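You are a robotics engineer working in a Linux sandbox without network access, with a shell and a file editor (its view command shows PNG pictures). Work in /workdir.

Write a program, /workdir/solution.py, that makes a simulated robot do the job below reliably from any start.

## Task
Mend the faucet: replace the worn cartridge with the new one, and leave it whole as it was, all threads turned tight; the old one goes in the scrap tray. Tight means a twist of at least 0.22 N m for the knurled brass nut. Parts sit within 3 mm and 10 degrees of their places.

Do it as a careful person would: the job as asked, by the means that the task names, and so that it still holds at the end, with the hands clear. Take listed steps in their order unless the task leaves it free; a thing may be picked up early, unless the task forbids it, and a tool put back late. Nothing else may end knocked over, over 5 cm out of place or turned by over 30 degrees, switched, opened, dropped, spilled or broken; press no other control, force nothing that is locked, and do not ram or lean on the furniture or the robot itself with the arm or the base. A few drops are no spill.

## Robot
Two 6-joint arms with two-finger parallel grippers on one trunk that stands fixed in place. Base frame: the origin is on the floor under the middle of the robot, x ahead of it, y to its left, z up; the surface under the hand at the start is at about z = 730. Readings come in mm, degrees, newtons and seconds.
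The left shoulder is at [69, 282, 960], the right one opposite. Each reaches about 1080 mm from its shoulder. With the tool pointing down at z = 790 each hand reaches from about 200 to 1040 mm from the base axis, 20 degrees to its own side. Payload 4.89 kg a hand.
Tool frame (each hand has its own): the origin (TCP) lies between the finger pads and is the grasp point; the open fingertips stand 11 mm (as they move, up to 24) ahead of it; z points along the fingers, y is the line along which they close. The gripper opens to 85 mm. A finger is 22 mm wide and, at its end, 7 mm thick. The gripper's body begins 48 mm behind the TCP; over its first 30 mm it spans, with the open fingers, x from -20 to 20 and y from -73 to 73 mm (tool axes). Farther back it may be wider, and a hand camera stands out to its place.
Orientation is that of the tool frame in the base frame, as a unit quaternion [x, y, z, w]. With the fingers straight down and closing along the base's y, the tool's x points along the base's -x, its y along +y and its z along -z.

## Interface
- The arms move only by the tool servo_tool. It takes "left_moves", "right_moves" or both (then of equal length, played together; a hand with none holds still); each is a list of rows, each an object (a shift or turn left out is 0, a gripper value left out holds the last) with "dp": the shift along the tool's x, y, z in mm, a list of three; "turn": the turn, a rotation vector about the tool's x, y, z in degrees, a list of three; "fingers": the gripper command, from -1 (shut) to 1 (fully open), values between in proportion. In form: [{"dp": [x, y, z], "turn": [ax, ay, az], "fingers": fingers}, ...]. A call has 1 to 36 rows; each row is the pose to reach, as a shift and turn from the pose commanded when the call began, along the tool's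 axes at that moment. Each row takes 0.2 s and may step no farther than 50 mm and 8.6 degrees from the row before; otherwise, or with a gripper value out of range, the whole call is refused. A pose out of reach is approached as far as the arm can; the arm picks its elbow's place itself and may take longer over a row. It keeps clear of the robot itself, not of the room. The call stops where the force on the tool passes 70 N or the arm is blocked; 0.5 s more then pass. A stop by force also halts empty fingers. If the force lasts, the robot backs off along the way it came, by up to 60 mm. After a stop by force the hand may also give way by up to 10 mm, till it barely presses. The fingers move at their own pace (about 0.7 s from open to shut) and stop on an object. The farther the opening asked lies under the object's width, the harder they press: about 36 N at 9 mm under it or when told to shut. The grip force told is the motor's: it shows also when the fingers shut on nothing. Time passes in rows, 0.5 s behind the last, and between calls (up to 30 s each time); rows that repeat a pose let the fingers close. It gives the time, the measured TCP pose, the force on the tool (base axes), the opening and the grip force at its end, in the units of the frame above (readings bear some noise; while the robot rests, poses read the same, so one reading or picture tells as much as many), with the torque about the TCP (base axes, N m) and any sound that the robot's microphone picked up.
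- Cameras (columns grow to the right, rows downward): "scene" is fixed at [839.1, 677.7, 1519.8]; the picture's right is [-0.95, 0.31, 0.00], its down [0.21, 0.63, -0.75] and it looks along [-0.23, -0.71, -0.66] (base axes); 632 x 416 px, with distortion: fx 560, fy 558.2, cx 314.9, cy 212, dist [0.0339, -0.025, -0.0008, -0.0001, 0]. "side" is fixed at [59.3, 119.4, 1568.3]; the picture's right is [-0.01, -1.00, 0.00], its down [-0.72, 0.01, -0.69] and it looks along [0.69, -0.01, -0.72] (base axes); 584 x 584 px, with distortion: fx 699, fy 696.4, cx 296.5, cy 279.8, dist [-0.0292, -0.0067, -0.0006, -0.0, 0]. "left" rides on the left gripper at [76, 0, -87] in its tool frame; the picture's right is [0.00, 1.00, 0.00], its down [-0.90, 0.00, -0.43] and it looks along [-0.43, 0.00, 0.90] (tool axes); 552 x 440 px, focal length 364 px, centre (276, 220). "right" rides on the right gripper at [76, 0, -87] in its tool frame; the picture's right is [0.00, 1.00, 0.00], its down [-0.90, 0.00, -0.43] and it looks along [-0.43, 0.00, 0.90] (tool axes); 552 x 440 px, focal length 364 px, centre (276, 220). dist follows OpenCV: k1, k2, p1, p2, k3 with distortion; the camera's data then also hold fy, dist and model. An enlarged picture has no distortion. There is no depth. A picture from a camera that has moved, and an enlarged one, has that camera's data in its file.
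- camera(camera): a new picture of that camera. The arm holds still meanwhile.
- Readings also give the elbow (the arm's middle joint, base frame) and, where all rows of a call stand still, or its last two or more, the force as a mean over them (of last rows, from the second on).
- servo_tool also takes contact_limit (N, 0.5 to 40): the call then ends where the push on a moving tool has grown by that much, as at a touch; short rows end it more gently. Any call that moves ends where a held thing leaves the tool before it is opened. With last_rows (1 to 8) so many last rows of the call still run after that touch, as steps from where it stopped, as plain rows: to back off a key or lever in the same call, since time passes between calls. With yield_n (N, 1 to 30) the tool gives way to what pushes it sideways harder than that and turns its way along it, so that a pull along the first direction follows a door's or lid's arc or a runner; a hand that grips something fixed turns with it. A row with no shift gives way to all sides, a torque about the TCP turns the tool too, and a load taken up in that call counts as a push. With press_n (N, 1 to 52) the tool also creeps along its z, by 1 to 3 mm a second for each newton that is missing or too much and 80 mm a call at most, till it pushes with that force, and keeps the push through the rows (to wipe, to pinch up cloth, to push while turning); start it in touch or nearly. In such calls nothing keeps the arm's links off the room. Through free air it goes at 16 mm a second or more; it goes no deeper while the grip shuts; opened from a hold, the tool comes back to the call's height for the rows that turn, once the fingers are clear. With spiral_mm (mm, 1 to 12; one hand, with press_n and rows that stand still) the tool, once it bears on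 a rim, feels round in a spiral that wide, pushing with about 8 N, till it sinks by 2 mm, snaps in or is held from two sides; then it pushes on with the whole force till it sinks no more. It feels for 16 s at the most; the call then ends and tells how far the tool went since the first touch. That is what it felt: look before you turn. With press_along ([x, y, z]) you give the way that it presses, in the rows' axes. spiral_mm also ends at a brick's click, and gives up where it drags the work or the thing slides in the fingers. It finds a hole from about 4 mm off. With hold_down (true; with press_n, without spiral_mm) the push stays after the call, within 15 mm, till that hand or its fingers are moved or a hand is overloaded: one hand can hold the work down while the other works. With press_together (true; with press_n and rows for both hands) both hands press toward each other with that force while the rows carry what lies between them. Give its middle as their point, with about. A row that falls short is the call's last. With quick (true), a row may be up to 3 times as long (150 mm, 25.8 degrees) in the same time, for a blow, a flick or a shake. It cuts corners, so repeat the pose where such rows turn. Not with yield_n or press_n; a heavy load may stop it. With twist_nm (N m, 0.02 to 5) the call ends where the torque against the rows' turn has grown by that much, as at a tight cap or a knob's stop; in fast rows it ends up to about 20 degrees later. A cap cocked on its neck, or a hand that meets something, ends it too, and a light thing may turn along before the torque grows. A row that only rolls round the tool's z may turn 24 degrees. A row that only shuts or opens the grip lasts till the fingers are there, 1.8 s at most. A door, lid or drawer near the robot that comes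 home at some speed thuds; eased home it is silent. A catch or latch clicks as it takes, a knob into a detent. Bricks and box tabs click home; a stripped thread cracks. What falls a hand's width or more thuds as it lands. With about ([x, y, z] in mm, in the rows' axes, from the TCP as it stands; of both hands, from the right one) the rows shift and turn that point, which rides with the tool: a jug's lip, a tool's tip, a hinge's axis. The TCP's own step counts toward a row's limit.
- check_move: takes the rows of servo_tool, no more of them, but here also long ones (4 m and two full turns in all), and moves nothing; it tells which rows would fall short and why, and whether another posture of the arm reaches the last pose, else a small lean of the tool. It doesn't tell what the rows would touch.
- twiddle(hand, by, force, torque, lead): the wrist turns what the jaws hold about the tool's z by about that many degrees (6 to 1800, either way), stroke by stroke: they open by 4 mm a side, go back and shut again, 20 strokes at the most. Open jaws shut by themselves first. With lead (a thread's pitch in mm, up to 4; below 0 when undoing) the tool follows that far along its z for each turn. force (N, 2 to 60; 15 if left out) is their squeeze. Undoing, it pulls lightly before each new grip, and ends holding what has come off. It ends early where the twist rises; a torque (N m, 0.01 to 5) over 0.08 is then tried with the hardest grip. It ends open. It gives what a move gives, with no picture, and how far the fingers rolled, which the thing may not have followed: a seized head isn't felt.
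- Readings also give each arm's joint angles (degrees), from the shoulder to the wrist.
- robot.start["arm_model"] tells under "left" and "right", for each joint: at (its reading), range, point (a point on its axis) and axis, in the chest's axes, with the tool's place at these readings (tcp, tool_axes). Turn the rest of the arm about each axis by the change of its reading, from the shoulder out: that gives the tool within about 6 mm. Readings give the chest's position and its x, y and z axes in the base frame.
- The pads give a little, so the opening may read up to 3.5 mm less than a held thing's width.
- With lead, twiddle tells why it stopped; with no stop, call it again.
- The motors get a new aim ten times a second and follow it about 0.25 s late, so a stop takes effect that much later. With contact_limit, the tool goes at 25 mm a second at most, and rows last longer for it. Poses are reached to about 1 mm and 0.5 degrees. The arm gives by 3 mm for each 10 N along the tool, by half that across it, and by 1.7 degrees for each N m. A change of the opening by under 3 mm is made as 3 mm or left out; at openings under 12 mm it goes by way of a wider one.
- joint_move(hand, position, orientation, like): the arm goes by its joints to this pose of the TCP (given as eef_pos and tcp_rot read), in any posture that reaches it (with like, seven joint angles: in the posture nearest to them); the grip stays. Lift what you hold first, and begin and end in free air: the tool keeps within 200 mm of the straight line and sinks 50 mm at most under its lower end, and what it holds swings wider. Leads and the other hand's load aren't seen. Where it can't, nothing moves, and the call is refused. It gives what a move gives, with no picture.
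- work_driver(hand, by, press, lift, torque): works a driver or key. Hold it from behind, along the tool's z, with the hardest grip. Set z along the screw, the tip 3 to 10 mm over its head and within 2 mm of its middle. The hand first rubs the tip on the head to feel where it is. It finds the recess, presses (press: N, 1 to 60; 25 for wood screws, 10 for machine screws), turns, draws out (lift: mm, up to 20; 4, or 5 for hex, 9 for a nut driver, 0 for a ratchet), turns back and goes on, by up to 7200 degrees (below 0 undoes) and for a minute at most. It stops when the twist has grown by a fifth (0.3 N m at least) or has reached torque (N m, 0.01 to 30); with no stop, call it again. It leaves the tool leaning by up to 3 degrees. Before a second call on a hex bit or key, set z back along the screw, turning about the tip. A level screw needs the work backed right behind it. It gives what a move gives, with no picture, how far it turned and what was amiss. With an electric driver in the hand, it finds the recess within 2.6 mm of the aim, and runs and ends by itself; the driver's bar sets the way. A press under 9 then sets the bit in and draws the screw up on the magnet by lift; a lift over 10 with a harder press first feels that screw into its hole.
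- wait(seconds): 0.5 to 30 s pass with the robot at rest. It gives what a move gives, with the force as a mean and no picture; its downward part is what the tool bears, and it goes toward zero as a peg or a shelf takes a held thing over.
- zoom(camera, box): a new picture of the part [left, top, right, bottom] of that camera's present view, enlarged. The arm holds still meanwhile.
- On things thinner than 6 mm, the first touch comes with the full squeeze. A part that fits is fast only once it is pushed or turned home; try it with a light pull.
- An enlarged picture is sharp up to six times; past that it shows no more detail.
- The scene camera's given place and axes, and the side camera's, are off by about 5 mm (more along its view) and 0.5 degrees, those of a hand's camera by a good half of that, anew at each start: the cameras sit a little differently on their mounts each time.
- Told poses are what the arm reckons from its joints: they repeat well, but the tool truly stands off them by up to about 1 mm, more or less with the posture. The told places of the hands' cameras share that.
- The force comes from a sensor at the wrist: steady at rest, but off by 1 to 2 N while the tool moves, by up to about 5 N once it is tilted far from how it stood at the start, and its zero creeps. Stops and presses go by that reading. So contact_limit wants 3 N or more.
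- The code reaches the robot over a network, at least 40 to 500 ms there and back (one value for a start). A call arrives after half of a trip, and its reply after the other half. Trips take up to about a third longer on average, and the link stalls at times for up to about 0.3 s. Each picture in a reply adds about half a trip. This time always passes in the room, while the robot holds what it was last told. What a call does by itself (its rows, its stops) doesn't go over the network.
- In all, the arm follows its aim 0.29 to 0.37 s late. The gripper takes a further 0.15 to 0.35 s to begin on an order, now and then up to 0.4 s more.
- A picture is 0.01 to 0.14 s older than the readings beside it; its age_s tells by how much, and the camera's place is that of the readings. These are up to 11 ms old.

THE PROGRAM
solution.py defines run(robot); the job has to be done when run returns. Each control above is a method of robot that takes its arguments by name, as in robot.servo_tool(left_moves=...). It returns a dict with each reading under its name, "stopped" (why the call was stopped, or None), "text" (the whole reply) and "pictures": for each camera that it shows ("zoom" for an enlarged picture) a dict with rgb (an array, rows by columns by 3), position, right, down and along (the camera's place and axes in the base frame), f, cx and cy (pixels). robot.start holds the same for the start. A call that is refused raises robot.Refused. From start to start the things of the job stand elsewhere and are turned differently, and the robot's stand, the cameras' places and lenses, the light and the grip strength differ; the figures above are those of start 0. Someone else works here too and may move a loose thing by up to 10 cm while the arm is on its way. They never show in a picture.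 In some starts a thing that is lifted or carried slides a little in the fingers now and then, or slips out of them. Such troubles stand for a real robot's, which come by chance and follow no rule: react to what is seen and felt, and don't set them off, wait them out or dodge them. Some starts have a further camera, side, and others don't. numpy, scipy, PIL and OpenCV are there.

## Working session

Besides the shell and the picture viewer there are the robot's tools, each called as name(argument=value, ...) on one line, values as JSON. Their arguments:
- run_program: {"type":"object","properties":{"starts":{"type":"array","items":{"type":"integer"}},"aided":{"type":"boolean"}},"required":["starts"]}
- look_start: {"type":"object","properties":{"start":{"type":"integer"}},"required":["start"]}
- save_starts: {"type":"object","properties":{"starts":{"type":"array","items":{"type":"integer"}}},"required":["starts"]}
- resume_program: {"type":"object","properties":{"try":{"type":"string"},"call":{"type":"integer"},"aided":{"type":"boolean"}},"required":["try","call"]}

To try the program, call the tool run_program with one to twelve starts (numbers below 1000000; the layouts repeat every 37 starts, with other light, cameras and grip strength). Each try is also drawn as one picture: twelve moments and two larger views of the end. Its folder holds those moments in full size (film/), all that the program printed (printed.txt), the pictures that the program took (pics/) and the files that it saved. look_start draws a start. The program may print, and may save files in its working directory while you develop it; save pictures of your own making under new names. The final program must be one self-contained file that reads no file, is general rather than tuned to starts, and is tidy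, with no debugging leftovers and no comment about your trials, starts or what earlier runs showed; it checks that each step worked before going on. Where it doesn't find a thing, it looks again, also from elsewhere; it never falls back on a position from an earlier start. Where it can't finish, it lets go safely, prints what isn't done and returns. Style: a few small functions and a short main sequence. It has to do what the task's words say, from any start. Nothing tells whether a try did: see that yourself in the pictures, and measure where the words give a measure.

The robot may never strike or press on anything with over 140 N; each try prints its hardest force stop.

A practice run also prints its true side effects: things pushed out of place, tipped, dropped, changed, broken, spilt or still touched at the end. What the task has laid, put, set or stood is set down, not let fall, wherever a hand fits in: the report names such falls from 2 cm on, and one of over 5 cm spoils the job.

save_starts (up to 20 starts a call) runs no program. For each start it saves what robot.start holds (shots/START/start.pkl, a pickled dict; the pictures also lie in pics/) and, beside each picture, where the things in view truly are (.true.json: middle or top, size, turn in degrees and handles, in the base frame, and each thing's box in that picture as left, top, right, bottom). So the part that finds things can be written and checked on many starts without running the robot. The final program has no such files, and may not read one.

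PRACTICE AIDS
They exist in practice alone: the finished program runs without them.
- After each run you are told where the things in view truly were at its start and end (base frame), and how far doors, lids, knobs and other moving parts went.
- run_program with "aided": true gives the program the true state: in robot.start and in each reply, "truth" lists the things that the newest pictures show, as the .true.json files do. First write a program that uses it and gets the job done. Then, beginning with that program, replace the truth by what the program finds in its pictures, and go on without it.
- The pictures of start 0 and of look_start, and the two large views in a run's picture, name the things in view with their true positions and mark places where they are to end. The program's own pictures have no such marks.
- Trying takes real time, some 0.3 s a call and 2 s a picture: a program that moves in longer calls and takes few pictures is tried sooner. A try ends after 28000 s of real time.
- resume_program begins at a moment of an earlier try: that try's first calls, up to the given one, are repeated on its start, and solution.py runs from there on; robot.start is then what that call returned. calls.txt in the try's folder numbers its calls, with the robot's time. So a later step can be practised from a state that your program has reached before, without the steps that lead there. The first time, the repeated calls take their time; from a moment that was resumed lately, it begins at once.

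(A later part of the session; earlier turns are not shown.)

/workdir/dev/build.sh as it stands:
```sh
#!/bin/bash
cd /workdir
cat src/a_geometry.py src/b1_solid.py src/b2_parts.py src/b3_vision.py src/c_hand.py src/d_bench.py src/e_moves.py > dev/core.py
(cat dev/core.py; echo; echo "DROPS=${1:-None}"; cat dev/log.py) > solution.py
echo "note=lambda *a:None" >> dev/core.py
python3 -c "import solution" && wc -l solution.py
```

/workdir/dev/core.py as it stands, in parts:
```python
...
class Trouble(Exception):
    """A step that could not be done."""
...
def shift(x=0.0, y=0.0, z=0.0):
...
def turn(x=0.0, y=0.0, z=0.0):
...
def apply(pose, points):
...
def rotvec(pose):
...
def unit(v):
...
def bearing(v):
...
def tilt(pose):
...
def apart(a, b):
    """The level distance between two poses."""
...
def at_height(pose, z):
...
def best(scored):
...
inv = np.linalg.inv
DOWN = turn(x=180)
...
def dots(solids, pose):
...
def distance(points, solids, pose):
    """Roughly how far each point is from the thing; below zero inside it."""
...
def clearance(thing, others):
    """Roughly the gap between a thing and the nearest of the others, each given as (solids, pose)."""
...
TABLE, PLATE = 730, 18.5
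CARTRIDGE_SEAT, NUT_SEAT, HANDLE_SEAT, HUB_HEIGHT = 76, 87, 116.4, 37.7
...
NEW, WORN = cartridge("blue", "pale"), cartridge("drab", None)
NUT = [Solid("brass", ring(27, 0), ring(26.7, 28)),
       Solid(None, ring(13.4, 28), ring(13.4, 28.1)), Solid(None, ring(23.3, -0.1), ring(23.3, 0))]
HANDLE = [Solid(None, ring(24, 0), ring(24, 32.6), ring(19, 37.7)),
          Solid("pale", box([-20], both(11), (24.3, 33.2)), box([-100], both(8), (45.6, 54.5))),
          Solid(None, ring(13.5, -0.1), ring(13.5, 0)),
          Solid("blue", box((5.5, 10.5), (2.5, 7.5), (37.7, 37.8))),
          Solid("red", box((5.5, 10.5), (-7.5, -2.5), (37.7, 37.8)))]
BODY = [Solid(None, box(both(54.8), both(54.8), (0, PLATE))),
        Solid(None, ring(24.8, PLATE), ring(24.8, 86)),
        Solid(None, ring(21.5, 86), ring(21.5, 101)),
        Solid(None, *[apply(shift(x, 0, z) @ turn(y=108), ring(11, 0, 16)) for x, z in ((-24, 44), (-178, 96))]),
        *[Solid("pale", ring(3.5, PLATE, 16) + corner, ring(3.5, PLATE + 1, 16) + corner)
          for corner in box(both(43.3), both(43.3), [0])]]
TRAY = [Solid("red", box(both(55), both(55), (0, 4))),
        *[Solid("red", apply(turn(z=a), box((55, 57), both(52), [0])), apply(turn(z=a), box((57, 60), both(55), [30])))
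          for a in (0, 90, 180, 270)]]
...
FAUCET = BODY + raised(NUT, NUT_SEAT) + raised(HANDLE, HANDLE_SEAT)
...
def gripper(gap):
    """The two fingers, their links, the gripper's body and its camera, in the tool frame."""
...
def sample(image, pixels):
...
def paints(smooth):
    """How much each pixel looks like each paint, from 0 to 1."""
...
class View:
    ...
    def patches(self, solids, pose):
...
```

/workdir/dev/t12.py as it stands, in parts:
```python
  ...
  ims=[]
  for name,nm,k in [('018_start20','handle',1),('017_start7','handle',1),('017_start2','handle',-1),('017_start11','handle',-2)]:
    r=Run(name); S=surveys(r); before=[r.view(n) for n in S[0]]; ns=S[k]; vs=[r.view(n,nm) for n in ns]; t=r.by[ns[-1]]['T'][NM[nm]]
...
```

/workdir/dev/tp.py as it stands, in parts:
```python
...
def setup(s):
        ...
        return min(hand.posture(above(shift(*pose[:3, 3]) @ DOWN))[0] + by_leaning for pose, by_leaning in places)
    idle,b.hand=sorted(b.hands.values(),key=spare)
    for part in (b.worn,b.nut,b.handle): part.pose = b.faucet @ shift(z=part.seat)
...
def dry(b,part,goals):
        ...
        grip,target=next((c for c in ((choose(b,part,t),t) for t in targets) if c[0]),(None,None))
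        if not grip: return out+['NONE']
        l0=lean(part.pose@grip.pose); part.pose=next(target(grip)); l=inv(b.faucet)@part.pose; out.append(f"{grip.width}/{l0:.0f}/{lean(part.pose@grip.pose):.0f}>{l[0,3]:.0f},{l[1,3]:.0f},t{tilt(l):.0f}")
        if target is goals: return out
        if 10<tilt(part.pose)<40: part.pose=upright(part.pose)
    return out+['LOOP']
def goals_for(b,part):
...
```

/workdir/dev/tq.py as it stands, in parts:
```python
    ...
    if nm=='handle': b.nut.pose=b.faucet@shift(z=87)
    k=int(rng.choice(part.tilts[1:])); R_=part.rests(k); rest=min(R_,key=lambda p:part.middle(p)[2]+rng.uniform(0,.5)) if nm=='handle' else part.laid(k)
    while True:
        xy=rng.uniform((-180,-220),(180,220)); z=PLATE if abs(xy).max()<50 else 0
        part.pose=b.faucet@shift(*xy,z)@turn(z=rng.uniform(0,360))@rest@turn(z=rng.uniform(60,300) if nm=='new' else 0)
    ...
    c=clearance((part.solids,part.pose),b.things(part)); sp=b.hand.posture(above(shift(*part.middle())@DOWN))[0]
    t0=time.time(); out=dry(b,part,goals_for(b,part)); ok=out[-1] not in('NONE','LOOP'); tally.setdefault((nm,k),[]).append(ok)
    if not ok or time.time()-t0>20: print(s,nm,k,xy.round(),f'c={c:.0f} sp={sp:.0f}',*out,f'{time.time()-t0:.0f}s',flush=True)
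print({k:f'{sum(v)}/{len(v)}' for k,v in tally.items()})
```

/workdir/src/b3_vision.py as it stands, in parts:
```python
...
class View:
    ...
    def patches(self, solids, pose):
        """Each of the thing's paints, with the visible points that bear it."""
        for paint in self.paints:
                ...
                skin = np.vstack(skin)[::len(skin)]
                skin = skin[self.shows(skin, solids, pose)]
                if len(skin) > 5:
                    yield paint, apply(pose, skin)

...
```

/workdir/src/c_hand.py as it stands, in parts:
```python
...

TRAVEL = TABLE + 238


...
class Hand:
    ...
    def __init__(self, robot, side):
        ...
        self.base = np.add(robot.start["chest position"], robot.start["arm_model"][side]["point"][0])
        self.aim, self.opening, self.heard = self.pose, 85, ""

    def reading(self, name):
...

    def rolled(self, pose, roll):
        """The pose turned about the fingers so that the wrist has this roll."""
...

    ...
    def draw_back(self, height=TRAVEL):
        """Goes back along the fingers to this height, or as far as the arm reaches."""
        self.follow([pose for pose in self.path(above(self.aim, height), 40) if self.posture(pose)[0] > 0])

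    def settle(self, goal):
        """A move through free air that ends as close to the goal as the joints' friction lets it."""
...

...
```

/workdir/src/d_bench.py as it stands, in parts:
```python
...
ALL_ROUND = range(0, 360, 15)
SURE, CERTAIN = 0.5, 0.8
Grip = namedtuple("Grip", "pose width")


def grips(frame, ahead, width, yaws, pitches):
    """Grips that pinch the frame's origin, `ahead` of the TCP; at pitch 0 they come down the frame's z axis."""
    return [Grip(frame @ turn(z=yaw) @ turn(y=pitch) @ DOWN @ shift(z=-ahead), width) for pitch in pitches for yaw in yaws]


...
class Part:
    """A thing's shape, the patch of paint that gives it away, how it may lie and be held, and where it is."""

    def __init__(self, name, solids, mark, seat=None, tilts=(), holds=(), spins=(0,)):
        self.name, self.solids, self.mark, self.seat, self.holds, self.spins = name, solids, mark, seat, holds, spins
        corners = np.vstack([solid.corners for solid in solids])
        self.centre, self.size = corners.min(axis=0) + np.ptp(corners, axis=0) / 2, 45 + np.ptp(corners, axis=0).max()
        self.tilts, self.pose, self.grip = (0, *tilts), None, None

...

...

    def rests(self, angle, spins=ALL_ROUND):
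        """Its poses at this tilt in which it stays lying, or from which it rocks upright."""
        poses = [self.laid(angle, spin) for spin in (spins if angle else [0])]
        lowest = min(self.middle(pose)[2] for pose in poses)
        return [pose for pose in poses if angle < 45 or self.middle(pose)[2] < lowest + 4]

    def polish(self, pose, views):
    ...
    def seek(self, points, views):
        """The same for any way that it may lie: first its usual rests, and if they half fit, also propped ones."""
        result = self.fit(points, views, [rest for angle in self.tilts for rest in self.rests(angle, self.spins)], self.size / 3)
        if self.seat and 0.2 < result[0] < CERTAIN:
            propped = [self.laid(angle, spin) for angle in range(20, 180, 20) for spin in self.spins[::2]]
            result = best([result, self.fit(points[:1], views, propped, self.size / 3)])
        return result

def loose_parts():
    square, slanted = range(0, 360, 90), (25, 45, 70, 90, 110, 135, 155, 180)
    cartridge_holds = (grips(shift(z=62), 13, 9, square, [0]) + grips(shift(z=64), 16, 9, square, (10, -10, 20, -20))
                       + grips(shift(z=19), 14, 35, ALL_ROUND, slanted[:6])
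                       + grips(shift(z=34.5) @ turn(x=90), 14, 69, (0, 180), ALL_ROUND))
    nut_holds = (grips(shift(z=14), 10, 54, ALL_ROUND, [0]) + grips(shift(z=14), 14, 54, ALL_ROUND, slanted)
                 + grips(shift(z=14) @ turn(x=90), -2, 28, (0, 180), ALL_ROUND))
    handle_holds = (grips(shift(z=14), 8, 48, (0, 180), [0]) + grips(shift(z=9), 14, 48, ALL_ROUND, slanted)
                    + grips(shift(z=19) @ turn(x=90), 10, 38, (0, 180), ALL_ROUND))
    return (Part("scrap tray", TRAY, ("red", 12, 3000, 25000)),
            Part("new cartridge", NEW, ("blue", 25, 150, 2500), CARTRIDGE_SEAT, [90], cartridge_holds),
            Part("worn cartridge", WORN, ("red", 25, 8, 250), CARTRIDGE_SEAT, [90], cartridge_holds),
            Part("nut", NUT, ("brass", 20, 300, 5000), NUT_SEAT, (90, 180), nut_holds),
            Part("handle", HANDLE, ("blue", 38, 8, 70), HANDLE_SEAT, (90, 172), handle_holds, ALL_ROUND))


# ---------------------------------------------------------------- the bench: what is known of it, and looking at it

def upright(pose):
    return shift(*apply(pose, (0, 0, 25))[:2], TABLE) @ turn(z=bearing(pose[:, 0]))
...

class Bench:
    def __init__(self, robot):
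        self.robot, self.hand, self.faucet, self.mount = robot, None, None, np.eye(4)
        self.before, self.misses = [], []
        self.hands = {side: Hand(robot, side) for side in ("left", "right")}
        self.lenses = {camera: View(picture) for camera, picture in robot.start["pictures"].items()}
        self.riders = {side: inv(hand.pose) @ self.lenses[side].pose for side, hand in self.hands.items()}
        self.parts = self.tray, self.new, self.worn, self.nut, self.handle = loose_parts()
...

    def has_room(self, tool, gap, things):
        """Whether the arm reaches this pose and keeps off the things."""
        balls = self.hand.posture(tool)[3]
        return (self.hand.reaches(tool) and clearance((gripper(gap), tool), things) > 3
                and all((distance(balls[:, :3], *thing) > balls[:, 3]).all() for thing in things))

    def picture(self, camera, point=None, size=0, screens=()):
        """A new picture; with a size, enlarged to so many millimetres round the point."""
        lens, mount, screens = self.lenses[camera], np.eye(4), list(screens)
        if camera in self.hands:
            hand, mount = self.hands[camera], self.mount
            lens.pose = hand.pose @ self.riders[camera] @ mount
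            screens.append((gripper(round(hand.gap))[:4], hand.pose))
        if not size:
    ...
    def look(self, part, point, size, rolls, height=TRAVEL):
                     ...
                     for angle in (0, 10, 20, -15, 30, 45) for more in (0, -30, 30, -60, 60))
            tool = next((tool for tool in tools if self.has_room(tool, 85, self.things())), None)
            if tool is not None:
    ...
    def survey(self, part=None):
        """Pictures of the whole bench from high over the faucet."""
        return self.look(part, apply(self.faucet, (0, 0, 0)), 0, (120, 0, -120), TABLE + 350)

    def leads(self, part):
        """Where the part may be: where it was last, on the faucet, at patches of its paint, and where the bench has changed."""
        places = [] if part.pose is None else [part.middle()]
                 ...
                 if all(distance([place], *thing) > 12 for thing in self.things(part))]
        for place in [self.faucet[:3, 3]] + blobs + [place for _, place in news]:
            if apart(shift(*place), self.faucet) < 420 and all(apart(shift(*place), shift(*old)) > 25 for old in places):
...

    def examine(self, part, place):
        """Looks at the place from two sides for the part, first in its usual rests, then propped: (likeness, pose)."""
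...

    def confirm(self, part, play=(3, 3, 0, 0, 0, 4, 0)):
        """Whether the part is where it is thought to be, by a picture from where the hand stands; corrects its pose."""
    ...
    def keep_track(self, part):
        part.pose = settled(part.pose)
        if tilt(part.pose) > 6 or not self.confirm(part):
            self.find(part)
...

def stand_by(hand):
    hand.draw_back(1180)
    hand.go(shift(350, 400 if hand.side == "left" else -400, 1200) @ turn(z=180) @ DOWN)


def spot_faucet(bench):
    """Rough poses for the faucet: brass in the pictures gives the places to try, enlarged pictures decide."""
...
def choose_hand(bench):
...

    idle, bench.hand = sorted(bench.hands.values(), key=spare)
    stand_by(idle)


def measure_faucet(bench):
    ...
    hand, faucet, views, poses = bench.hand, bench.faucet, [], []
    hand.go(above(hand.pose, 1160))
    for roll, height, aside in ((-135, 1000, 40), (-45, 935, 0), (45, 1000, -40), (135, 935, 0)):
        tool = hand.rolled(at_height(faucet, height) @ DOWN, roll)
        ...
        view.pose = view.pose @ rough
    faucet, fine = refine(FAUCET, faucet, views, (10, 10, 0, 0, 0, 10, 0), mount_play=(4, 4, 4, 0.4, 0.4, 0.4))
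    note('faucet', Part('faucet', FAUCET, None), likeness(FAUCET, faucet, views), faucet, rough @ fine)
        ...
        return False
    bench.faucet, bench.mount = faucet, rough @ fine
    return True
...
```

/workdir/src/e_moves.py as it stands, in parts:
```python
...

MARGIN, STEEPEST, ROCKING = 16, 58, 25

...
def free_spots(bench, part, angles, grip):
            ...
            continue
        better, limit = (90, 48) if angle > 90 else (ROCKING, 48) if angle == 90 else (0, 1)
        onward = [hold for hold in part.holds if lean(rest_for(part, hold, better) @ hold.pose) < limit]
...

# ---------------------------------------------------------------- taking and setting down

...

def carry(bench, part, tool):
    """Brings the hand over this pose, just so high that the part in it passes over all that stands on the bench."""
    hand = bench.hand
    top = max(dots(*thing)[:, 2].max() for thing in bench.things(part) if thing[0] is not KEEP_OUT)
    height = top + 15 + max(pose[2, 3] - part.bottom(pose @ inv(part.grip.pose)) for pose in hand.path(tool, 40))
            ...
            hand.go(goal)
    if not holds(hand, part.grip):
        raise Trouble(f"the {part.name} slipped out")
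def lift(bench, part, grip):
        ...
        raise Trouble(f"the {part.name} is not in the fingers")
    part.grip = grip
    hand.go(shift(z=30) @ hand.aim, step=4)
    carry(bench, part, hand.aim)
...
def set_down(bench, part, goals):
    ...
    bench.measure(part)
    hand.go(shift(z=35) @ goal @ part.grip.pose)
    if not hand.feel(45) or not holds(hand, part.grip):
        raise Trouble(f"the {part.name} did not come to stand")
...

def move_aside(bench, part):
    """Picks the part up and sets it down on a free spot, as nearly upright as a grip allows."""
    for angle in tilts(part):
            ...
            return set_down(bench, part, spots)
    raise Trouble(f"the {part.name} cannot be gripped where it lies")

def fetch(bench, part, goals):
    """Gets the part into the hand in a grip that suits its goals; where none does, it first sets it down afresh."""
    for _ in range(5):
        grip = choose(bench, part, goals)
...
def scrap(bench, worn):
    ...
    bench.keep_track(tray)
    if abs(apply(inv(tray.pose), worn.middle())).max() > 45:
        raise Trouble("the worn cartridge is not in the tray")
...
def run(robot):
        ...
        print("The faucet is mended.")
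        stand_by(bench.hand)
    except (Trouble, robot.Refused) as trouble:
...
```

```bash
cd /workdir; python3 - <<'E'
import re
def sub(f,a,b,n=1):
    s=open(f).read(); assert s.count(a)>=1,(f,a); assert n==0 or s.count(a)==n,(f,a,s.count(a)); open(f,'w').write(s.replace(a,b))
V='src/b3_vision.py'; C='src/c_hand.py'; D='src/d_bench.py'; E='src/e_moves.py'
sub(V,'''        """Each of the thing's paints, with the visible points that bear it."""''','''        """Each of the thing's paints that shows enough of itself, with the visible points that bear it."""''')
sub(V,'''                skin = skin[self.shows(skin, solids, pose)]
                if len(skin) > 5:
                    yield paint, apply(pose, skin)''','''                patch = apply(pose, skin[self.shows(skin, solids, pose)])
                if len(patch) > 5 and np.linalg.det(np.cov(self.project(patch).T / self.scale(patch))) > 1.2:
                    yield paint, patch''')
# hand
sub(C,'''TRAVEL = TABLE + 238
''','''TRAVEL, ALOFT = TABLE + 238, TABLE + 470
''')
sub(C,'''        self.aim, self.opening, self.heard = self.pose, 85, ""
''','''        self.aim, self.opening, self.heard, self.mount = self.pose, 85, "", np.eye(4)
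''')
sub(C,'''    def rolled(self, pose, roll):''','''    def has_room(self, tool, gap, things):
        """Whether the arm reaches this pose and keeps off the table and the things."""
        balls = self.posture(tool)[3]
        return (self.reaches(tool) and dots(gripper(gap), tool)[:, 2].min() > TABLE + 1
                and clearance((gripper(gap), tool), things) > 2
                and all((distance(balls[:, :3], *thing) > balls[:, 3]).all() for thing in things))

    def gets_in(self, tool, gap, things):
        """Whether it has room all the way along the fingers, from the height of travel down to this pose."""
        way = [tool @ shift(z=-back) for back in (0, 20, 45, 80)] + [above(tool)]
        return all(map(self.reaches, way[::4])) and all(self.has_room(step, gap, things) for step in way)

    def rolled(self, pose, roll):''')
sub(C,'''    def settle(self, goal):''','''    def go_aloft(self, pose):
        """Goes high over the bench, as near to this place as the arm reaches there."""
        way = (pose[:3, 3] - self.base) * (1, 1, 0)
        place = shift(*self.base + unit(way) * np.clip(np.linalg.norm(way), 350, 700))
        self.go(self.rolled(at_height(place, ALOFT) @ DOWN, 0))

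    def stand_by(self):
        self.draw_back(TABLE + 350)
        self.go_aloft(self.aim)
        self.go_aloft(shift(*self.base * (6, 1, 1)))

    def settle(self, goal):''')
sub(C,'''        """Goes back along the fingers to this height, or as far as the arm reaches."""
        self.follow([pose for pose in self.path(above(self.aim, height), 40) if self.posture(pose)[0] > 0])''','''        """Goes back along the fingers to this height, or as far as the arm reaches."""
        if self.aim[2, 3] < height:
            self.follow([pose for pose in self.path(above(self.aim, height), 40) if self.posture(pose)[0] > 0])''')
sub(C,"self.go_aloft(shift(*self.base * (6, 1, 1)))","self.go_aloft(shift(*self.base) @ shift(x=350))")
# bench
sub(D,'''SURE, CERTAIN = 0.5, 0.8
Grip = namedtuple("Grip", "pose width")''','''SURE, CERTAIN = 0.5, 0.72
Grip = namedtuple("Grip", "pose width hand", defaults=[None])''')
sub(D,'''    """A thing's shape, the patch of paint that gives it away, how it may lie and be held, and where it is."""

    def __init__(self, name, solids, mark, seat=None, tilts=(), holds=(), spins=(0,)):
        self.name, self.solids, self.mark, self.seat, self.holds, self.spins = name, solids, mark, seat, holds, spins
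''','''    """A thing's shape, the patch of paint that gives it away, how it may be held and lie, and where it is.

    `lies` maps each tilt at which it stays lying to the spins about its axis that go with it, or to None for any.
    """

    def __init__(self, name, solids, mark, seat=None, holds=(), lies=()):
        self.name, self.solids, self.mark, self.seat, self.holds = name, solids, mark, seat, holds
''')
sub(D,'''        self.tilts, self.pose, self.grip = (0, *tilts), None, None''','''        self.lies, self.pose, self.grip = {0: [0], **dict(lies)}, None, None''')
sub(D,'''    def rests(self, angle, spins=ALL_ROUND):
        """Its poses at this tilt in which it stays lying, or from which it rocks upright."""
        poses = [self.laid(angle, spin) for spin in (spins if angle else [0])]
        lowest = min(self.middle(pose)[2] for pose in poses)
        return [pose for pose in poses if angle < 45 or self.middle(pose)[2] < lowest + 4]
''','''    def rests(self, angle, any_spin=ALL_ROUND):
        return [self.laid(angle, spin) for spin in self.lies.get(angle) or any_spin]
''')
sub(D,'''        result = self.fit(points, views, [rest for angle in self.tilts for rest in self.rests(angle, self.spins)], self.size / 3)
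        if self.seat and 0.2 < result[0] < CERTAIN:
            propped = [self.laid(angle, spin) for angle in range(20, 180, 20) for spin in self.spins[::2]]
''','''        result = self.fit(points, views, [rest for angle in self.lies for rest in self.rests(angle, [0])], self.size / 3)
        if self.seat and 0.2 < result[0] < 0.8:
            spins = ALL_ROUND[::2] if self.lies[90] else [0]
            propped = [self.laid(angle, spin) for angle in range(20, 180, 20) for spin in spins]
''')
s=open(D).read(); a=s.index('def loose_parts():'); b=s.index('# ---------------------------------------------------------------- the bench')
s=s[:a]+'''def loose_parts():
    square, slanted, crosswise = range(0, 360, 90), (25, 45, 70, 90, 110, 135, 155, 180), turn(x=90)
    cartridge_holds = (grips(shift(z=62), 13, 9, square, [0]) + grips(shift(z=64), 16, 9, square, (10, -10, 20, -20))
                       + grips(shift(z=19), 14, 35, ALL_ROUND, slanted[:6]))
    nut_holds = (grips(shift(z=14), 10, 54, ALL_ROUND, [0]) + grips(shift(z=14), 14, 54, ALL_ROUND, slanted)
                 + grips(shift(z=14) @ crosswise, -2, 28, (0, 180), ALL_ROUND))
    handle_holds = (grips(shift(z=14), 8, 48, (0, 180), [0]) + grips(shift(z=9), 14, 48, ALL_ROUND, slanted[2:])
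                    + grips(shift(z=20), 14, 48, ALL_ROUND, (1, *slanted))
                    + grips(shift(z=19) @ crosswise, 10, 38, (0, 180), ALL_ROUND))
    return (Part("scrap tray", TRAY, ("red", 12, 3000, 25000)),
            Part("new cartridge", NEW, ("blue", 25, 150, 2500), CARTRIDGE_SEAT, cartridge_holds, {90: None}),
            Part("worn cartridge", WORN, ("red", 25, 8, 250), CARTRIDGE_SEAT, cartridge_holds, {90: None}),
            Part("nut", NUT, ("brass", 20, 300, 5000), NUT_SEAT, nut_holds, {90: None, 180: None}),
            Part("handle", HANDLE, ("blue", 38, 8, 70), HANDLE_SEAT, handle_holds, {90: (99, -99), 172: [0]}))


'''+s[b:]; open(D,'w').write(s)
sub(D,'''class Bench:
    def __init__(self, robot):
        self.robot, self.hand, self.faucet, self.mount = robot, None, None, np.eye(4)
        self.before, self.misses = [], []
''','''class Bench:
    """The main hand does the work; the helper only fetches what has got out of its reach. `hand` is the one in use."""

    def __init__(self, robot):
        self.robot, self.hand, self.main, self.helper, self.faucet = robot, None, None, None, None
        self.before, self.misses = [], []
''')
sub(D,'''    def has_room(self, tool, gap, things):
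        """Whether the arm reaches this pose and keeps off the things."""
        balls = self.hand.posture(tool)[3]
        return (self.hand.reaches(tool) and clearance((gripper(gap), tool), things) > 3
                and all((distance(balls[:, :3], *thing) > balls[:, 3]).all() for thing in things))
''','''    def use(self, hand):
        """Changes hands if need be. Pictures of the faucet tell how the helper's camera sits on it."""
        if hand is not self.hand:
            self.hand.stand_by()
            self.hand = hand
            hand.go_aloft(self.faucet)
            views = self.look(None, apply(self.faucet, (0, 0, 40)), 200, (60, -60)) if hand is self.helper else []
            if views:
                hand.mount = hand.mount @ refine(BODY, self.faucet, views, (0,) * 7, mount_play=MOUNT_PLAY, reaches=(9, 6, 4, 2, 1))[1]
                note('helper', Part('faucet', FAUCET, None), likeness(BODY, self.faucet, views), self.faucet, hand.mount)
''')
sub(D,"hand, mount = self.hands[camera], self.mount\n","hand, mount = self.hands[camera], self.hands[camera].mount\n")
sub(D,"if self.has_room(tool, 85, self.things())), None)","if hand.has_room(tool, 85, self.things())), None)")
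sub(D,"0, (120, 0, -120), TABLE + 350)","0, (135, 45, -45, -135), TABLE + 350)")
sub(D,'''where it was last, on the faucet, at patches of its paint, and where the bench has changed."""''','''where it was last, at patches of its paint, where the bench has changed, on the faucet."""''')
sub(D,"for place in [self.faucet[:3, 3]] + blobs + [place for _, place in news]:","for place in blobs + [place for _, place in news[:4]] + [self.faucet[:3, 3]] + [place for _, place in news[4:]]:")
s=open(D).read(); a=s.index('    def examine('); b=s.index('    def confirm(')
s=s[:a]+'''    def examine(self, part, place, side):
        """Looks for the part at this place, with the wrist rolled by `side` to either side: (likeness, pose)."""
        away = apart(shift(*place), self.faucet)
        levels = [part.seat + 8] if away < 25 and part.seat else [0, PLATE] if away < 110 else [0]
        points = [np.r_[place[:2], TABLE + level] for level in levels]
        rolls = (side, -side) if self.hand.posture(self.hand.pose)[1] > 0 else (-side, side)
        result = part.seek(points, self.look(part, points[0] + (0, 0, 25), part.size + 60, rolls))
        note('find', part, *result)
        return result

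    def find(self, part):
        """Follows the leads till the part is plainly seen; a doubtful match gets a second look."""
        def plain(score, pose):
            return score > SURE and (score > CERTAIN or tilt(pose) < 6)

        self.use(self.main)
        found = []
        for place in self.leads(part):
            found.append(self.examine(part, place, 60))
            if found[-1][0] > 0.35 and not plain(*found[-1]):
                found.append(self.examine(part, part.middle(found[-1][1]), 110))
            if plain(*found[-1]):
                break
        else:
            found.append(best(item for item in found if item[0] > 0.62))
        if found[-1][1] is None:
            raise Trouble(f"the {part.name} is nowhere to be seen")
        part.pose = settled(found[-1][1])

'''+s[b:]; open(D,'w').write(s)
sub(D,"        if tilt(part.pose) > 6 or not self.confirm(part):","        if tilt(part.pose) > 6 or self.hand is self.helper or not self.confirm(part):")
sub(D,'''def stand_by(hand):
    hand.draw_back(1180)
    hand.go(shift(350, 400 if hand.side == "left" else -400, 1200) @ turn(z=180) @ DOWN)


''','')
sub(D,"            stand_by(hand)\n","            hand.stand_by()\n")
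sub(D,'''    idle, bench.hand = sorted(bench.hands.values(), key=spare)
    stand_by(idle)
''','''    bench.helper, bench.main = sorted(bench.hands.values(), key=spare)
    bench.hand = bench.helper
    bench.main.draw_back(ALOFT)
    bench.use(bench.main)
''')
sub(D,"    hand.go(above(hand.pose, 1160))\n","")
sub(D,"mount_play=(4, 4, 4, 0.4, 0.4, 0.4))","mount_play=MOUNT_PLAY)")
sub(D,"    bench.faucet, bench.mount = faucet, rough @ fine","    bench.faucet, hand.mount = faucet, rough @ fine")
sub(D,'''def upright(pose):''','''MOUNT_PLAY = (4, 4, 4, 0.4, 0.4, 0.4)


def upright(pose):''')
# moves
s=open(E).read(); a=s.index('MARGIN, STEEPEST'); b=s.index('# ---------------------------------------------------------------- taking and')
s=s[:a]+'''MARGIN, STEEPEST, ROCKING = 12, 58, 25


def way_is_free(bench, part, pose, grip):
    """Whether the open hand can go in to this grip on the part at this pose. At a seat only the main hand may, from above."""
    tool, seated = pose @ grip.pose, part.on_faucet(pose) and tilt(pose) < 4
    if lean(tool) > (5 if seated else STEEPEST) or (seated and grip.hand is bench.helper):
        return False
    return (dots(gripper(grip.width), tool)[:, 2].min() > TABLE + 1
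            and grip.hand.gets_in(tool, grip.width + MARGIN, [(part.solids, pose)] + bench.things(part)))


def rest_for(part, grip, angle):
    """The part's rest at this tilt in which the grip comes most nearly from above."""
    return min(part.rests(angle), key=lambda rest: (rest @ grip.pose)[2, 2])


def headings(bench, part, grip, place, rest):
    """The poses of the part in this rest and place that the grip has room for, the least turned first."""
    poses = [shift(*place) @ turn(z=yaw) @ rest for yaw in range(0, 360, 30) if lean(rest @ grip.pose) < STEEPEST]
    poses.sort(key=lambda pose: -np.trace(inv(part.pose) @ pose))
    return (pose for pose in poses if way_is_free(bench, part, pose, grip))


def openness(bench, part, places):
    """How far each of these places on the table, and the air over it, is from all other things."""
    return np.min([distance(places + (0, 0, z), *thing) for thing in bench.things(part) for z in (15, 60, 100)], axis=0)


def free_places(bench, part):
    """Places on the bare table round the faucet; first those with room, well within reach and far from the table's edge."""
    offsets = np.array([apply(turn(z=a), (r, 0, 0)) for r in (105, 125, 145, 165, 190) for a in ALL_ROUND])
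    places = apply(bench.faucet, offsets)
    room = openness(bench, part, places)
    spare = np.array([bench.main.posture(above(shift(*place) @ DOWN))[0] for place in places])
    merit = (np.minimum(room, 70) + 0.1 * np.minimum(spare, 120) - 0.2 * np.linalg.norm(offsets, axis=1)
             - 0.1 * offsets.max(axis=1))
    return [places[k] for k in np.argsort(-merit) if room[k] > 35 and offsets[k].max() < 150]


def tilts(part):
    """The tilts to set the part down at, best first: upright, so that it rocks upright, or no worse than it lies."""
    return sorted(angle for angle in (ROCKING, *part.lies) if angle < tilt(part.pose) + 20)


def free_spots(bench, part, angles, grip):
    """Poses at these tilts on the bare table, clear of all else, from which the part can be taken on towards upright."""
    for angle in angles:
        rest = rest_for(part, grip, angle)
        if lean(rest @ grip.pose) > STEEPEST:
            continue
        better, limit = (90, 48) if angle > 90 else (ROCKING, 48) if angle == 90 else (0, 0.5)
        onward = [hold._replace(hand=hand) for hand in (bench.main, bench.helper)[:2 if better else 1]
                  for hold in part.holds if lean(rest_for(part, hold, better) @ hold.pose) < limit]
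        for place in free_places(bench, part):
            for pose in headings(bench, part, grip, place, rest):
                lying = upright(pose) if angle == ROCKING else pose
                if (max((inv(bench.faucet) @ pose)[:2, 3]) < 160
                        and all(clearance((part.solids, shift(z=z) @ pose), bench.things(part)) > 12 for z in (0, -30))
                        and any(way_is_free(bench, part, lying, hold) for hold in onward)):
                    yield pose


def choose(bench, part, goals):
    """The handiest grip that has room both where the part is and at one of its goals, or None."""
    def effort(grip):
        tool = part.pose @ grip.pose
        missed = sum(apart(tool, miss) < 20 and np.linalg.norm(rotvec(inv(miss) @ tool)) < 30 for miss in bench.misses)
        return (2000 * (1 + tool[2, 2] + missed + (grip.hand is bench.helper))
                + abs(grip.hand.posture(tool)[1]) - 30 * grip.pose[0, 0])

    for grip in sorted((hold._replace(hand=hand) for hold in part.holds for hand in bench.hands.values()), key=effort):
        if way_is_free(bench, part, part.pose, grip) and next(goals(grip), None) is not None:
            return grip


def pushes(bench, part):
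    """Straight pushes with shut fingertips that bring the part further into the open, as (hand, start, end)."""
    belly, things = apply(part.pose, (0, 0, 16)), bench.things(part)
    moves = np.array([apply(turn(z=a), (far, 0, 0)) for far in (25, 50) for a in ALL_ROUND])
    places = np.r_[belly[:2], TABLE] + moves
    merit = np.minimum(openness(bench, part, places), 70) - 0.3 * np.linalg.norm(places - bench.faucet[:3, 3], axis=1)
    for move in moves[np.argsort(-merit)]:
        gaps = [clearance((part.solids, shift(*move * k) @ shift(z=2) @ part.pose), things) for k in np.linspace(0, 1, 6)]
        if min(gaps) < min(gaps[0], 0) - 1:
            continue
        offsets = belly - dots(part.solids, part.pose)
        behind = (offsets @ unit(move))[abs(offsets @ np.cross(unit(move), (0, 0, 1))) < 14].max() + 16
        for hand, pitch, up, yaw in product((bench.main, bench.helper), (0, 20, 40), (-6, 2, 10), ALL_ROUND[::3]):
            tips = shift(*belly - behind * unit(move) + (0, 0, up)) @ turn(z=bearing(move) + yaw)
            start = grips(tips, 24, 0, [0], [pitch])[0].pose
            end = shift(*move + 8 * unit(move)) @ start
            if hand.gets_in(start, 0, things + [(part.solids, part.pose)]) and hand.gets_in(end, 0, things):
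                yield hand, start, end


'''+s[b:]; open(E,'w').write(s)
sub(E,'''    part.grip = grip
''','''    part.grip = grip._replace(hand=hand)
''')
sub(E,'''    hand = bench.hand
    note('grip', part, grip.width''','''    hand = grip.hand
    bench.use(hand)
    note('grip', part, grip.width''')
sub(E,'''def move_aside(bench, part):
    """Picks the part up and sets it down on a free spot, as nearly upright as a grip allows."""''','''def push_free(bench, part):
    hand, start, end = next(pushes(bench, part), (None,) * 3)
    if hand is None:
        raise Trouble(f"the {part.name} can be neither gripped nor pushed where it lies")
    note('push', part, 0, start, inv(start) @ end)
    bench.use(hand)
    hand.go(above(start))
    hand.shut()
    hand.go(start @ shift(z=-50))
    if not hand.follow(hand.path(start, 6), contact_limit=8):
        hand.follow(hand.path(end, 6), contact_limit=15)
    hand.draw_back()
    hand.open(85)
    bench.find(part)


def move_aside(bench, part):
    """Picks the part up and sets it down on a free spot, as nearly upright as a grip allows; else pushes it free."""''')
sub(E,'''    raise Trouble(f"the {part.name} cannot be gripped where it lies")''','''    push_free(bench, part)''')
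sub(E,"    if abs(apply(inv(tray.pose), worn.middle())).max() > 45:","    if abs(dots(WORN, inv(tray.pose) @ worn.pose)[:, :2]).max() > 60:")
sub(E,"        stand_by(bench.hand)","        bench.hand.stand_by()")
E
dev/build.sh; cd dev; python3 - <<'E'
s=open('tp.py').read()
s=s.replace("idle,b.hand=sorted(b.hands.values(),key=spare)","b.helper,b.main=sorted(b.hands.values(),key=spare); b.hand=b.main")
s=s.replace("""        if not grip: return out+['NONE']
""","""        if not grip:
            h,a,e=next(pushes(b,part),(None,)*3)
            if h is None: return out+['NONE']
            d=(e-a)[:3,3]; d=d-8*unit(d); part.pose=shift(*d)@part.pose; out.append(f"PUSH{'H'*(h is b.helper)}{d@b.faucet[:3,:2]}/{lean(a):.0f}"); continue
""").replace('out.append(f"{grip.width}/','out.append(f"{"H"*(grip.hand is b.helper)}{grip.width}/').replace("range(5)","range(7)")
open('tp.py','w').write(s)
s=open('tq.py').read()
s=s.replace("k=int(rng.choice(part.tilts[1:])); R_=part.rests(k); rest=min(R_,key=lambda p:part.middle(p)[2]+rng.uniform(0,.5)) if nm=='handle' else part.laid(k)","k=int(rng.choice(list(part.lies))); R_=part.rests(k); rest=R_[rng.integers(len(R_))]")
s=s.replace("rng.uniform((-180,-220),(180,220))","rng.uniform((-210,-250),(190,220))").replace("if not ok or time.time()-t0>20:","if not ok or time.time()-t0>60 or 'PUSH' in str(out):").replace("tally.setdefault((nm,k),[]).append(ok)","tally.setdefault((nm,k),[]).append(ok); tally.setdefault('helper',[]).append('H' in str(out).replace('PUSH',''))")
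open('tq.py','w').write(s)
E
(timeout 550 python3 tp.py $(seq 0 2 35) > o1.txt 2>&1 &  timeout 550 python3 tp.py $(seq 1 2 35) > o2.txt 2>&1; wait); cat o1.txt o2.txt | cut -c1-150
```

```text
1354 solution.py
0 l 48/1/1>37,-135,t0 54/0/0>-143,-82,t0 | 9/0/0 | 9/0/0 | 54/0/0 | 48/1/1 0.7s
2 l 48/1/1>38,-125,t0 54/0/0>-143,-82,t0 | 9/0/0 | 9/0/0 | 54/0/0 | 48/1/1 0.5s
4 l 48/1/1>158,19,t0 54/0/0>-143,82,t0 | 9/0/0 | 35/25/25 9/0/0 | 54/0/0 | 48/1/1 1.4s
6 l 48/1/1>38,-125,t0 54/0/0>-143,-82,t0 | 9/0/0 | 9/0/0 | 54/0/0 | 48/1/1 0.5s
8 l 48/1/1>37,-135,t0 54/0/0>125,0,t0 | 9/0/0 | 9/0/0 | 54/0/0 | 48/1/1 0.4s
10 r 48/1/1>37,-135,t0 54/0/0>-143,82,t0 | 9/0/0 | 9/0/0 | 54/0/0 | 48/1/1 0.4s
12 r 48/1/1>38,-125,t0 54/0/0>-143,-83,t0 | 9/0/0 | 9/0/0 | 54/0/0 | 48/1/1 0.5s
14 l 48/1/1>70,-121,t0 54/0/0>125,0,t0 | 9/0/0 | 9/0/0 | 54/0/0 | 48/1/1 0.5s
16 r 48/1/1>152,27,t0 54/0/0>-143,82,t0 | 9/0/0 | 9/0/0 | 54/0/0 | 48/1/1 0.5s
18 l 48/1/1>37,-135,t0 54/0/0>125,0,t0 | 9/0/0 | 9/20/20 9/0/0 | 54/0/0 | 48/1/1 0.7s
20 r 48/1/1>38,-125,t0 54/0/0>-143,-83,t0 | 9/0/0 | 9/0/0 | 54/0/0 | 48/1/1 0.5s
22 l 48/1/1>109,-135,t0 54/0/0>121,-32,t0 | 9/0/0 | 9/0/0 | 54/0/0 | 48/1/1 0.5s
24 l 48/1/1>37,-135,t0 54/0/0>-143,-82,t0 | 9/0/0 | 9/0/0 | 54/0/0 | 48/1/1 0.5s
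26 l 48/1/1>37,-135,t0 54/0/0>125,0,t0 | 9/0/0 | 9/0/0 | 54/0/0 | 48/1/1 0.4s
28 l 48/1/1>37,-135,t0 54/0/0>125,0,t0 | 9/0/0 | 9/0/0 | 54/0/0 | 48/1/1 0.5s
30 l 48/1/1>-46,-152,t0 54/0/0>121,-32,t0 | 9/0/0 | 9/0/0 | 54/0/0 | 48/1/1 0.5s
32 r 48/1/1>-45,-143,t0 54/0/0>125,0,t0 | 9/0/0 | 9/0/0 | 54/0/0 | 48/1/1 0.5s
34 r 48/1/1>38,-125,t0 54/0/0>125,0,t0 | 9/0/0 | 9/0/0 | 54/0/0 | 48/1/1 0.5s
1 l 48/1/1>158,19,t0 54/0/0>32,-121,t0 | 9/0/0 | 9/0/0 | 54/0/0 | 48/1/1 0.7s
3 l 48/1/1>37,-135,t0 54/0/0>125,0,t0 | 9/0/0 | 9/0/0 | 54/0/0 | 48/1/1 0.4s
5 r 48/1/1>38,125,t0 54/0/0>126,72,t0 | 9/0/0 9/20/20 | 35/25/25 9/0/0 | 54/0/0 | 48/1/1 2.8s
7 l 48/1/1>152,27,t0 54/0/0>32,-121,t0 | 9/0/0 9/10/10 | 9/20/20 9/0/0 | 54/0/0 | 48/1/1 0.9s
9 l 48/1/1>37,-135,t0 54/0/0>125,0,t0 | 9/0/0 9/10/10 | 9/10/10 9/0/0 | 54/0/0 | 48/1/1 1.0s
11 l 48/1/1>109,-135,t0 54/0/0>125,0,t0 | 9/0/0 | 9/0/0 | 54/0/0 | 48/1/1 0.4s
13 r 48/1/1>152,99,t0 54/0/0>73,126,t0 | 9/0/0 | 9/10/10 9/0/0 | 54/0/0 | 48/1/1 0.9s
15 l 48/1/1>69,-131,t0 54/0/0>125,0,t0 | 9/0/0 | 9/0/0 | 54/0/0 | 48/1/1 0.4s
17 l 48/1/1>37,-135,t0 54/0/0>125,0,t0 | 9/0/0 | 9/0/0 | 54/0/0 | 48/1/1 0.4s
19 r 48/1/1>37,-115,t0 54/0/0>125,0,t0 | 9/0/0 | 9/10/10 9/0/0 | 54/0/0 | 48/1/1 1.0s
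21 l 48/1/1>158,19,t0 54/0/0>-143,82,t0 | 9/0/0 | 9/10/10 9/0/0 | 54/0/0 | 48/1/1 1.0s
23 r 48/1/1>37,115,t0 54/0/0>125,0,t0 | 9/0/0 9/10/10 | 9/10/10 9/0/0 | 54/0/0 | 48/1/1 0.9s
25 l 48/1/1>158,19,t0 54/0/0>0,125,t0 | 9/0/0 | 9/0/0 | 54/0/0 | 48/1/1 0.5s
27 l 48/1/1>33,-106,t0 54/0/0>125,0,t0 | 9/0/0 | 9/0/0 | 54/0/0 | 48/1/1 0.5s
29 l 48/1/1>152,27,t0 54/0/0>-143,-82,t0 | 9/0/0 | 9/0/0 | 54/0/0 | 48/1/1 0.5s
31 l 48/1/1>37,-135,t0 54/0/0>-143,-82,t0 | 9/0/0 | 9/0/0 | 54/0/0 | 48/1/1 0.5s
33 l 48/1/1>59,-94,t0 54/0/0>125,0,t0 | 9/0/0 | 9/0/0 | 54/0/0 | 48/0/0 0.5s
35 l 48/1/1>152,27,t0 54/0/0>32,-121,t0 | 9/0/0 | 9/10/10 9/0/0 | 54/0/0 | 48/1/1 1.0s
```

```bash
cd /workdir; python3 - <<'E'
def sub(f,a,b,n=1):
    s=open(f).read(); assert s.count(a)==n,(f,a,s.count(a)); open(f,'w').write(s.replace(a,b))
D='src/d_bench.py'; E='src/e_moves.py'
sub(D,'''Grip = namedtuple("Grip", "pose width hand", defaults=[None])''','''Grip = namedtuple("Grip", "pose width makeshift hand", defaults=[None])''')
sub(D,'''def grips(frame, ahead, width, yaws, pitches):''','''def grips(frame, ahead, width, yaws, pitches, makeshift=False):''')
sub(D,'''    return [Grip(frame @ turn(z=yaw) @ turn(y=pitch) @ DOWN @ shift(z=-ahead), width) for pitch in pitches for yaw in yaws]''','''    return [Grip(frame @ turn(z=yaw) @ turn(y=pitch) @ DOWN @ shift(z=-ahead), width, makeshift)
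            for pitch in pitches for yaw in yaws]''')
sub(D,"grips(shift(z=20), 14, 48, ALL_ROUND, (1, *slanted))","grips(shift(z=20), 14, 48, ALL_ROUND, (0, *slanted), makeshift=True)")
sub(E,"missed + (grip.hand is bench.helper))","missed + grip.makeshift + (grip.hand is bench.helper))")
sub(E,"for hold in part.holds if lean(rest_for(part, hold, better) @ hold.pose) < limit]","for hold in part.holds if not hold.makeshift and lean(rest_for(part, hold, better) @ hold.pose) < limit]")
sub(E,"else (0, 0.5)","else (0, 1)")
E
dev/build.sh; cd dev; (timeout 550 python3 tq.py 1 60 > o1.txt 2>&1 &  timeout 550 python3 tq.py 2 60 > o2.txt 2>&1; wait); cat o1.txt o2.txt | cut -c1-190
```

```text
1355 solution.py
2 new 90 [  97. -151.] c=4 sp=50 PUSH[35. 35.]/0 35/45/45>-144,81,t0 9/0/0>0,0,t0 0s
1 handle 172 [-139.  -64.] c=18 sp=6 PUSH[ 48. -13.]/20 48/17/17>36,-146,t172 48/48/45>152,38,t90 48/21/45>145,37,t25 48/0/0>0,0,t0 6s
22 handle 90 [-173.   32.] c=1 sp=-66 PUSHH[  0. -25.]/40 NONE 5s
13 nut 0 [-200. -219.] c=8 sp=-222 NONE 1s
2 handle 0 [-101.   21.] c=10 sp=157 PUSH[ -0. -25.]/20 PUSH[ 13. -48.]/20 48/0/0>0,0,t0 3s
10 new 90 [-140.  -22.] c=38 sp=63 PUSH[-25.   0.]/0 PUSH[-25.   0.]/0 NONE 13s
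{('new', 90): '10/11', 'helper': '9/60', ('nut', 0): '5/6', ('handle', 90): '7/8', ('nut', 90): '8/8', ('handle', 0): '6/6', ('nut', 180): '6/6', ('handle', 172): '6/6', ('new', 0): '9/9'}
30 handle 172 [-138.   34.] c=28 sp=62 PUSH[-25. -43.]/20 48/46/46>46,-118,t90 48/21/45>40,-113,t25 48/0/0>-0,0,t0 6s
0 new 90 [ -41. -111.] c=5 sp=104 PUSH[48. 13.]/20 PUSH[-25.   0.]/0 35/3/0>150,24,t90 35/20/45>130,13,t25 9/0/0>-0,0,t0 1s
5 handle 172 [-132. -219.] c=0 sp=-70 NONE 3s
5 handle 0 [-149.  -47.] c=5 sp=93 PUSHH[-18. -18.]/40 NONE 7s
26 handle 0 [-150. -229.] c=1 sp=2 PUSH[-24.   6.]/20 NONE 3s
21 nut 0 [ -90. -223.] c=30 sp=-187 NONE 1s
{('new', 0): '10/10', 'helper': '10/60', ('nut', 180): '6/6', ('handle', 0): '6/8', ('new', 90): '10/10', ('nut', 0): '6/7', ('handle', 90): '8/8', ('nut', 90): '7/7', ('handle', 172): '3/4'
```

```bash
cd /workdir; python3 - <<'E'
def sub(f,a,b,n=1):
    s=open(f).read(); assert s.count(a)==n,(f,a,s.count(a)); open(f,'w').write(s.replace(a,b))
C='src/c_hand.py'; D='src/d_bench.py'; E='src/e_moves.py'
sub(C,'''    def has_room(self, tool, gap, things):
        """Whether the arm reaches this pose and keeps off the table and the things."""
        balls = self.posture(tool)[3]
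        return (self.reaches(tool) and dots(gripper(gap), tool)[:, 2].min() > TABLE + 1
                and clearance((gripper(gap), tool), things) > 2
                and all((distance(balls[:, :3], *thing) > balls[:, 3]).all() for thing in things))
''','''    def keeps_off(self, tool, gap, things, margin=2):
        balls = self.posture(tool)[3]
        return (dots(gripper(gap), tool)[:, 2].min() > TABLE + 1 and clearance((gripper(gap), tool), things) > margin
                and all((distance(balls[:, :3], *thing) > balls[:, 3]).all() for thing in things))
''')
sub(C,"return all(map(self.reaches, way[::4])) and all(self.has_room(step, gap, things) for step in way)","return all(map(self.reaches, way)) and all(self.keeps_off(step, gap, things) for step in way)")
sub(D,"if hand.has_room(tool, 85, self.things())), None)","if hand.reaches(tool) and hand.keeps_off(tool, 85, self.things())), None)")
sub(E,"(0, 20, 40), (-6, 2, 10)","(0, 20, 40, 55), (-6, 2, 10)")
s=open(E).read(); a=s.index('def carry('); b=s.index('    if not holds(hand, part.grip):',a)
s=s[:a]+'''def lowest(bench, part, tool):
    """The least height for the tool, on the line of its fingers, at which hand and part pass over all things there."""
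    things, offset = bench.things(part), inv(part.grip.pose)
    for height in np.arange(tool[2, 3] - part.bottom(tool @ offset) + TABLE + 60, TRAVEL + 20, 5):
        pose = above(tool, height)
        if clearance((part.solids, pose @ offset), things) > 14 and bench.hand.keeps_off(pose, part.grip.width, things, 10):
            break
    return height


def carry(bench, part, tool):
    """Brings the hand over this pose, with the part no higher than the things along the way demand."""
    hand = bench.hand
    way = [hand.aim] + hand.path(tool, 20)
    heights = np.array([lowest(bench, part, pose) for pose in way])
    high = np.flatnonzero(heights > heights.min() + 3)
    hump = [way[max(high[0] - 1, 0)], way[min(high[-1] + 1, len(way) - 1)]] if len(high) else []
    for goal in (above(way[0], heights[0]), *(above(pose, heights.max()) for pose in hump), above(tool, heights[-1])):
        if not np.allclose(goal, hand.aim, atol=(0.02, 0.02, 0.02, 2)):
            hand.go(goal)
'''+s[b:]; open(E,'w').write(s)
sub(E,'''    hand.go(shift(z=35) @ goal @ part.grip.pose)
    if not hand.feel(45) or''','''    hand.go(shift(z=25) @ goal @ part.grip.pose)
    if not hand.feel(35) or''')
E
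dev/build.sh "dict(park=.6,unscrew=.4,scrap=.5,insert=.7,screw_on=.7,push_on=1)"; cd dev; cat > t17.py <<'E'
# replay of all close looks in which a tumbled part is in view
from t13 import *
np.set_printoptions(suppress=True,precision=0,linewidth=200)
for run in sorted(sum((glob.glob(f'../runs/{a}') for a in sys.argv[1:]),[])):
    r=Run(run[8:]); out=[]; seen={}
    for nm,ns,sc,tl in looks(r):
        if len(ns)!=2 or nm=='tray': continue
        t=r.by[ns[-1]]['T'][NM[nm]]; vs=[View(r.by[n]['pic'],r.M) for n in ns]; px=[v.project(np.array(t['centre'],float)) for v in vs]
        key=(nm,*t['centre'])
        if t['tilt']>3 and seen.get(key,0)<2 and all((abs(p-(276,220))<(150,130)).all() for p in px):
            seen[key]=seen.get(key,0)+1; part=getattr(r.b,nm); vs=[r.view(n,nm) for n in ns]
            place=np.array(t['centre'])+(12,-9,0); away=apart(shift(*place),r.F); t0=time.time()
            levels=[part.seat+8] if place[2]>800 else [0,PLATE] if away<110 else [0]
            s,p=part.seek([np.r_[place[:2],730+l] for l in levels],vs)
            out.append(f"{nm[:2]}{ns[0]} {sc:.2f}>{s:.2f} e{np.linalg.norm(part.middle(p)-t['centre']):.0f} {tilt(p):.0f}/{t['tilt']} {time.time()-t0:.0f}s |")
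    if out: print(r.name,*out,flush=True)
E
(timeout 560 python3 t17.py '017_start[07]' '017_start10' '018*' > o1.txt 2>&1 &  timeout 560 python3 t17.py '017_start1[12]' '017_start[28]' > o2.txt 2>&1; wait); cat o1.txt o2.txt
```

```text
1365 solution.py
Traceback (most recent call last):
  File "/workdir/dev/t17.py", line 4, in <module>
    for run in sorted(sum((glob.glob(f'../runs/{a}') for a in sys.argv[1:]),[])):
                                                              ^^^
NameError: name 'sys' is not defined. Did you forget to import 'sys'?
Traceback (most recent call last):
  File "/workdir/dev/t17.py", line 4, in <module>
    for run in sorted(sum((glob.glob(f'../runs/{a}') for a in sys.argv[1:]),[])):
                                                              ^^^
NameError: name 'sys' is not defined. Did you forget to import 'sys'?
```

```bash
cd /workdir/dev; sed -i 's/^from t13 import \*/import sys\nfrom t13 import */' t17.py; (timeout 560 python3 t17.py '017_start[07]' '017_start10' '018*' > o1.txt 2>&1 &  timeout 560 python3 t17.py '017_start1[12]' '017_start[28]' > o2.txt 2>&1; wait); cat o1.txt o2.txt
```

```text
017_start0 ha47 0.47>0.72 e1 91/90 128s | ha65 0.56>0.69 e7 91/90 133s | ha87 0.80>0.81 e2 88/90 10s | nu149 0.93>0.93 e1 41/41 15s | nu278 0.97>0.97 e1 180/180 6s | nu285 0.96>0.96 e1 180/180 6s |
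017_start10 ha65 0.44>0.63 e0 91/90 127s | ha70 0.80>0.56 e6 112/90 124s |
017_start11 nu106 0.93>0.94 e1 16/16 6s | ne159 0.79>0.84 e2 64/64 7s | nu231 0.82>0.82 e1 90/90 7s | nu252 0.80>0.81 e1 90/90 6s | ha383 0.88>0.88 e1 171/172 10s | ha409 0.44>0.65 e4 89/90 129s | ha427 0.47>0.65 e4 90/90 134s |
017_start12 wo115 0.86>0.86 e2 90/90 4s | wo122 0.86>0.86 e2 90/90 5s |
017_start8 wo131 0.82>0.82 e1 90/90 5s | wo150 0.78>0.78 e3 90/90 15s | wo157 0.81>0.81 e1 89/90 4s |
```

```bash
cd /workdir/dev; cat > t14.py <<'E'
from rp import *
from mont import mont
np.set_printoptions(suppress=True,precision=2,linewidth=200)
ims=[]
def parts_of(solids,pose,views):
    o=[]
    for view in views:
        _, pixels, _, found = matches(solids, pose, view, 0.8)
        o.append(f"{found.mean():.2f} "+' '.join(f"{p}{sample(view.paints[p], view.project(pa)).mean():.2f}" for p,pa in view.patches(solids,pose)))
    return o
for name,ns in [('017_start7',(68,71)),('017_start11',(409,412)),('017_start0',(65,68)),('017_start10',(70,73))]:
    r=Run(name); part=r.b.handle; vs=[r.view(n,'handle') for n in ns]; t=r.by[ns[1]]['T'][NM['handle']]
    pt=np.r_[t['centre'][:2],730]+(12,-9,0); t0=time.time()
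    s,p=part.fit([pt],vs,[x for a in part.lies for x in part.rests(a,[0])],part.size/3); print(name,t['centre'],round(s,2),part.middle(p),round(tilt(p)),parts_of(part.solids,p,vs),f'{time.time()-t0:.0f}s')
    ims+=[r.draw(n,v,[(part.solids,p)]) for n,v in zip(ns,vs)]
cv2.imwrite('m1.png',mont(ims,4,1600))
E
python3 t14.py
```

```text
017_start7 [871.0, 182.0, 748.0] 0.78 [870.11 180.23 749.23] 91 ['0.83 pale0.80', '0.78 pale0.98'] 9s
017_start11 [751.0, 146.0, 748.0] 0.65 [750.37 145.05 744.25] 89 ['0.72 pale0.89', '0.61 pale0.18'] 9s
017_start0 [778.0, 216.0, 748.0] 0.69 [778.21 215.31 755.23] 91 ['0.85 pale1.00', '0.63 pale0.71'] 9s
017_start10 [913.0, 36.0, 748.0] 0.45 [912.88  36.13 747.96] 90 ['0.90 pale0.36', '0.87 red0.83 blue0.00 pale0.67'] 10s
```

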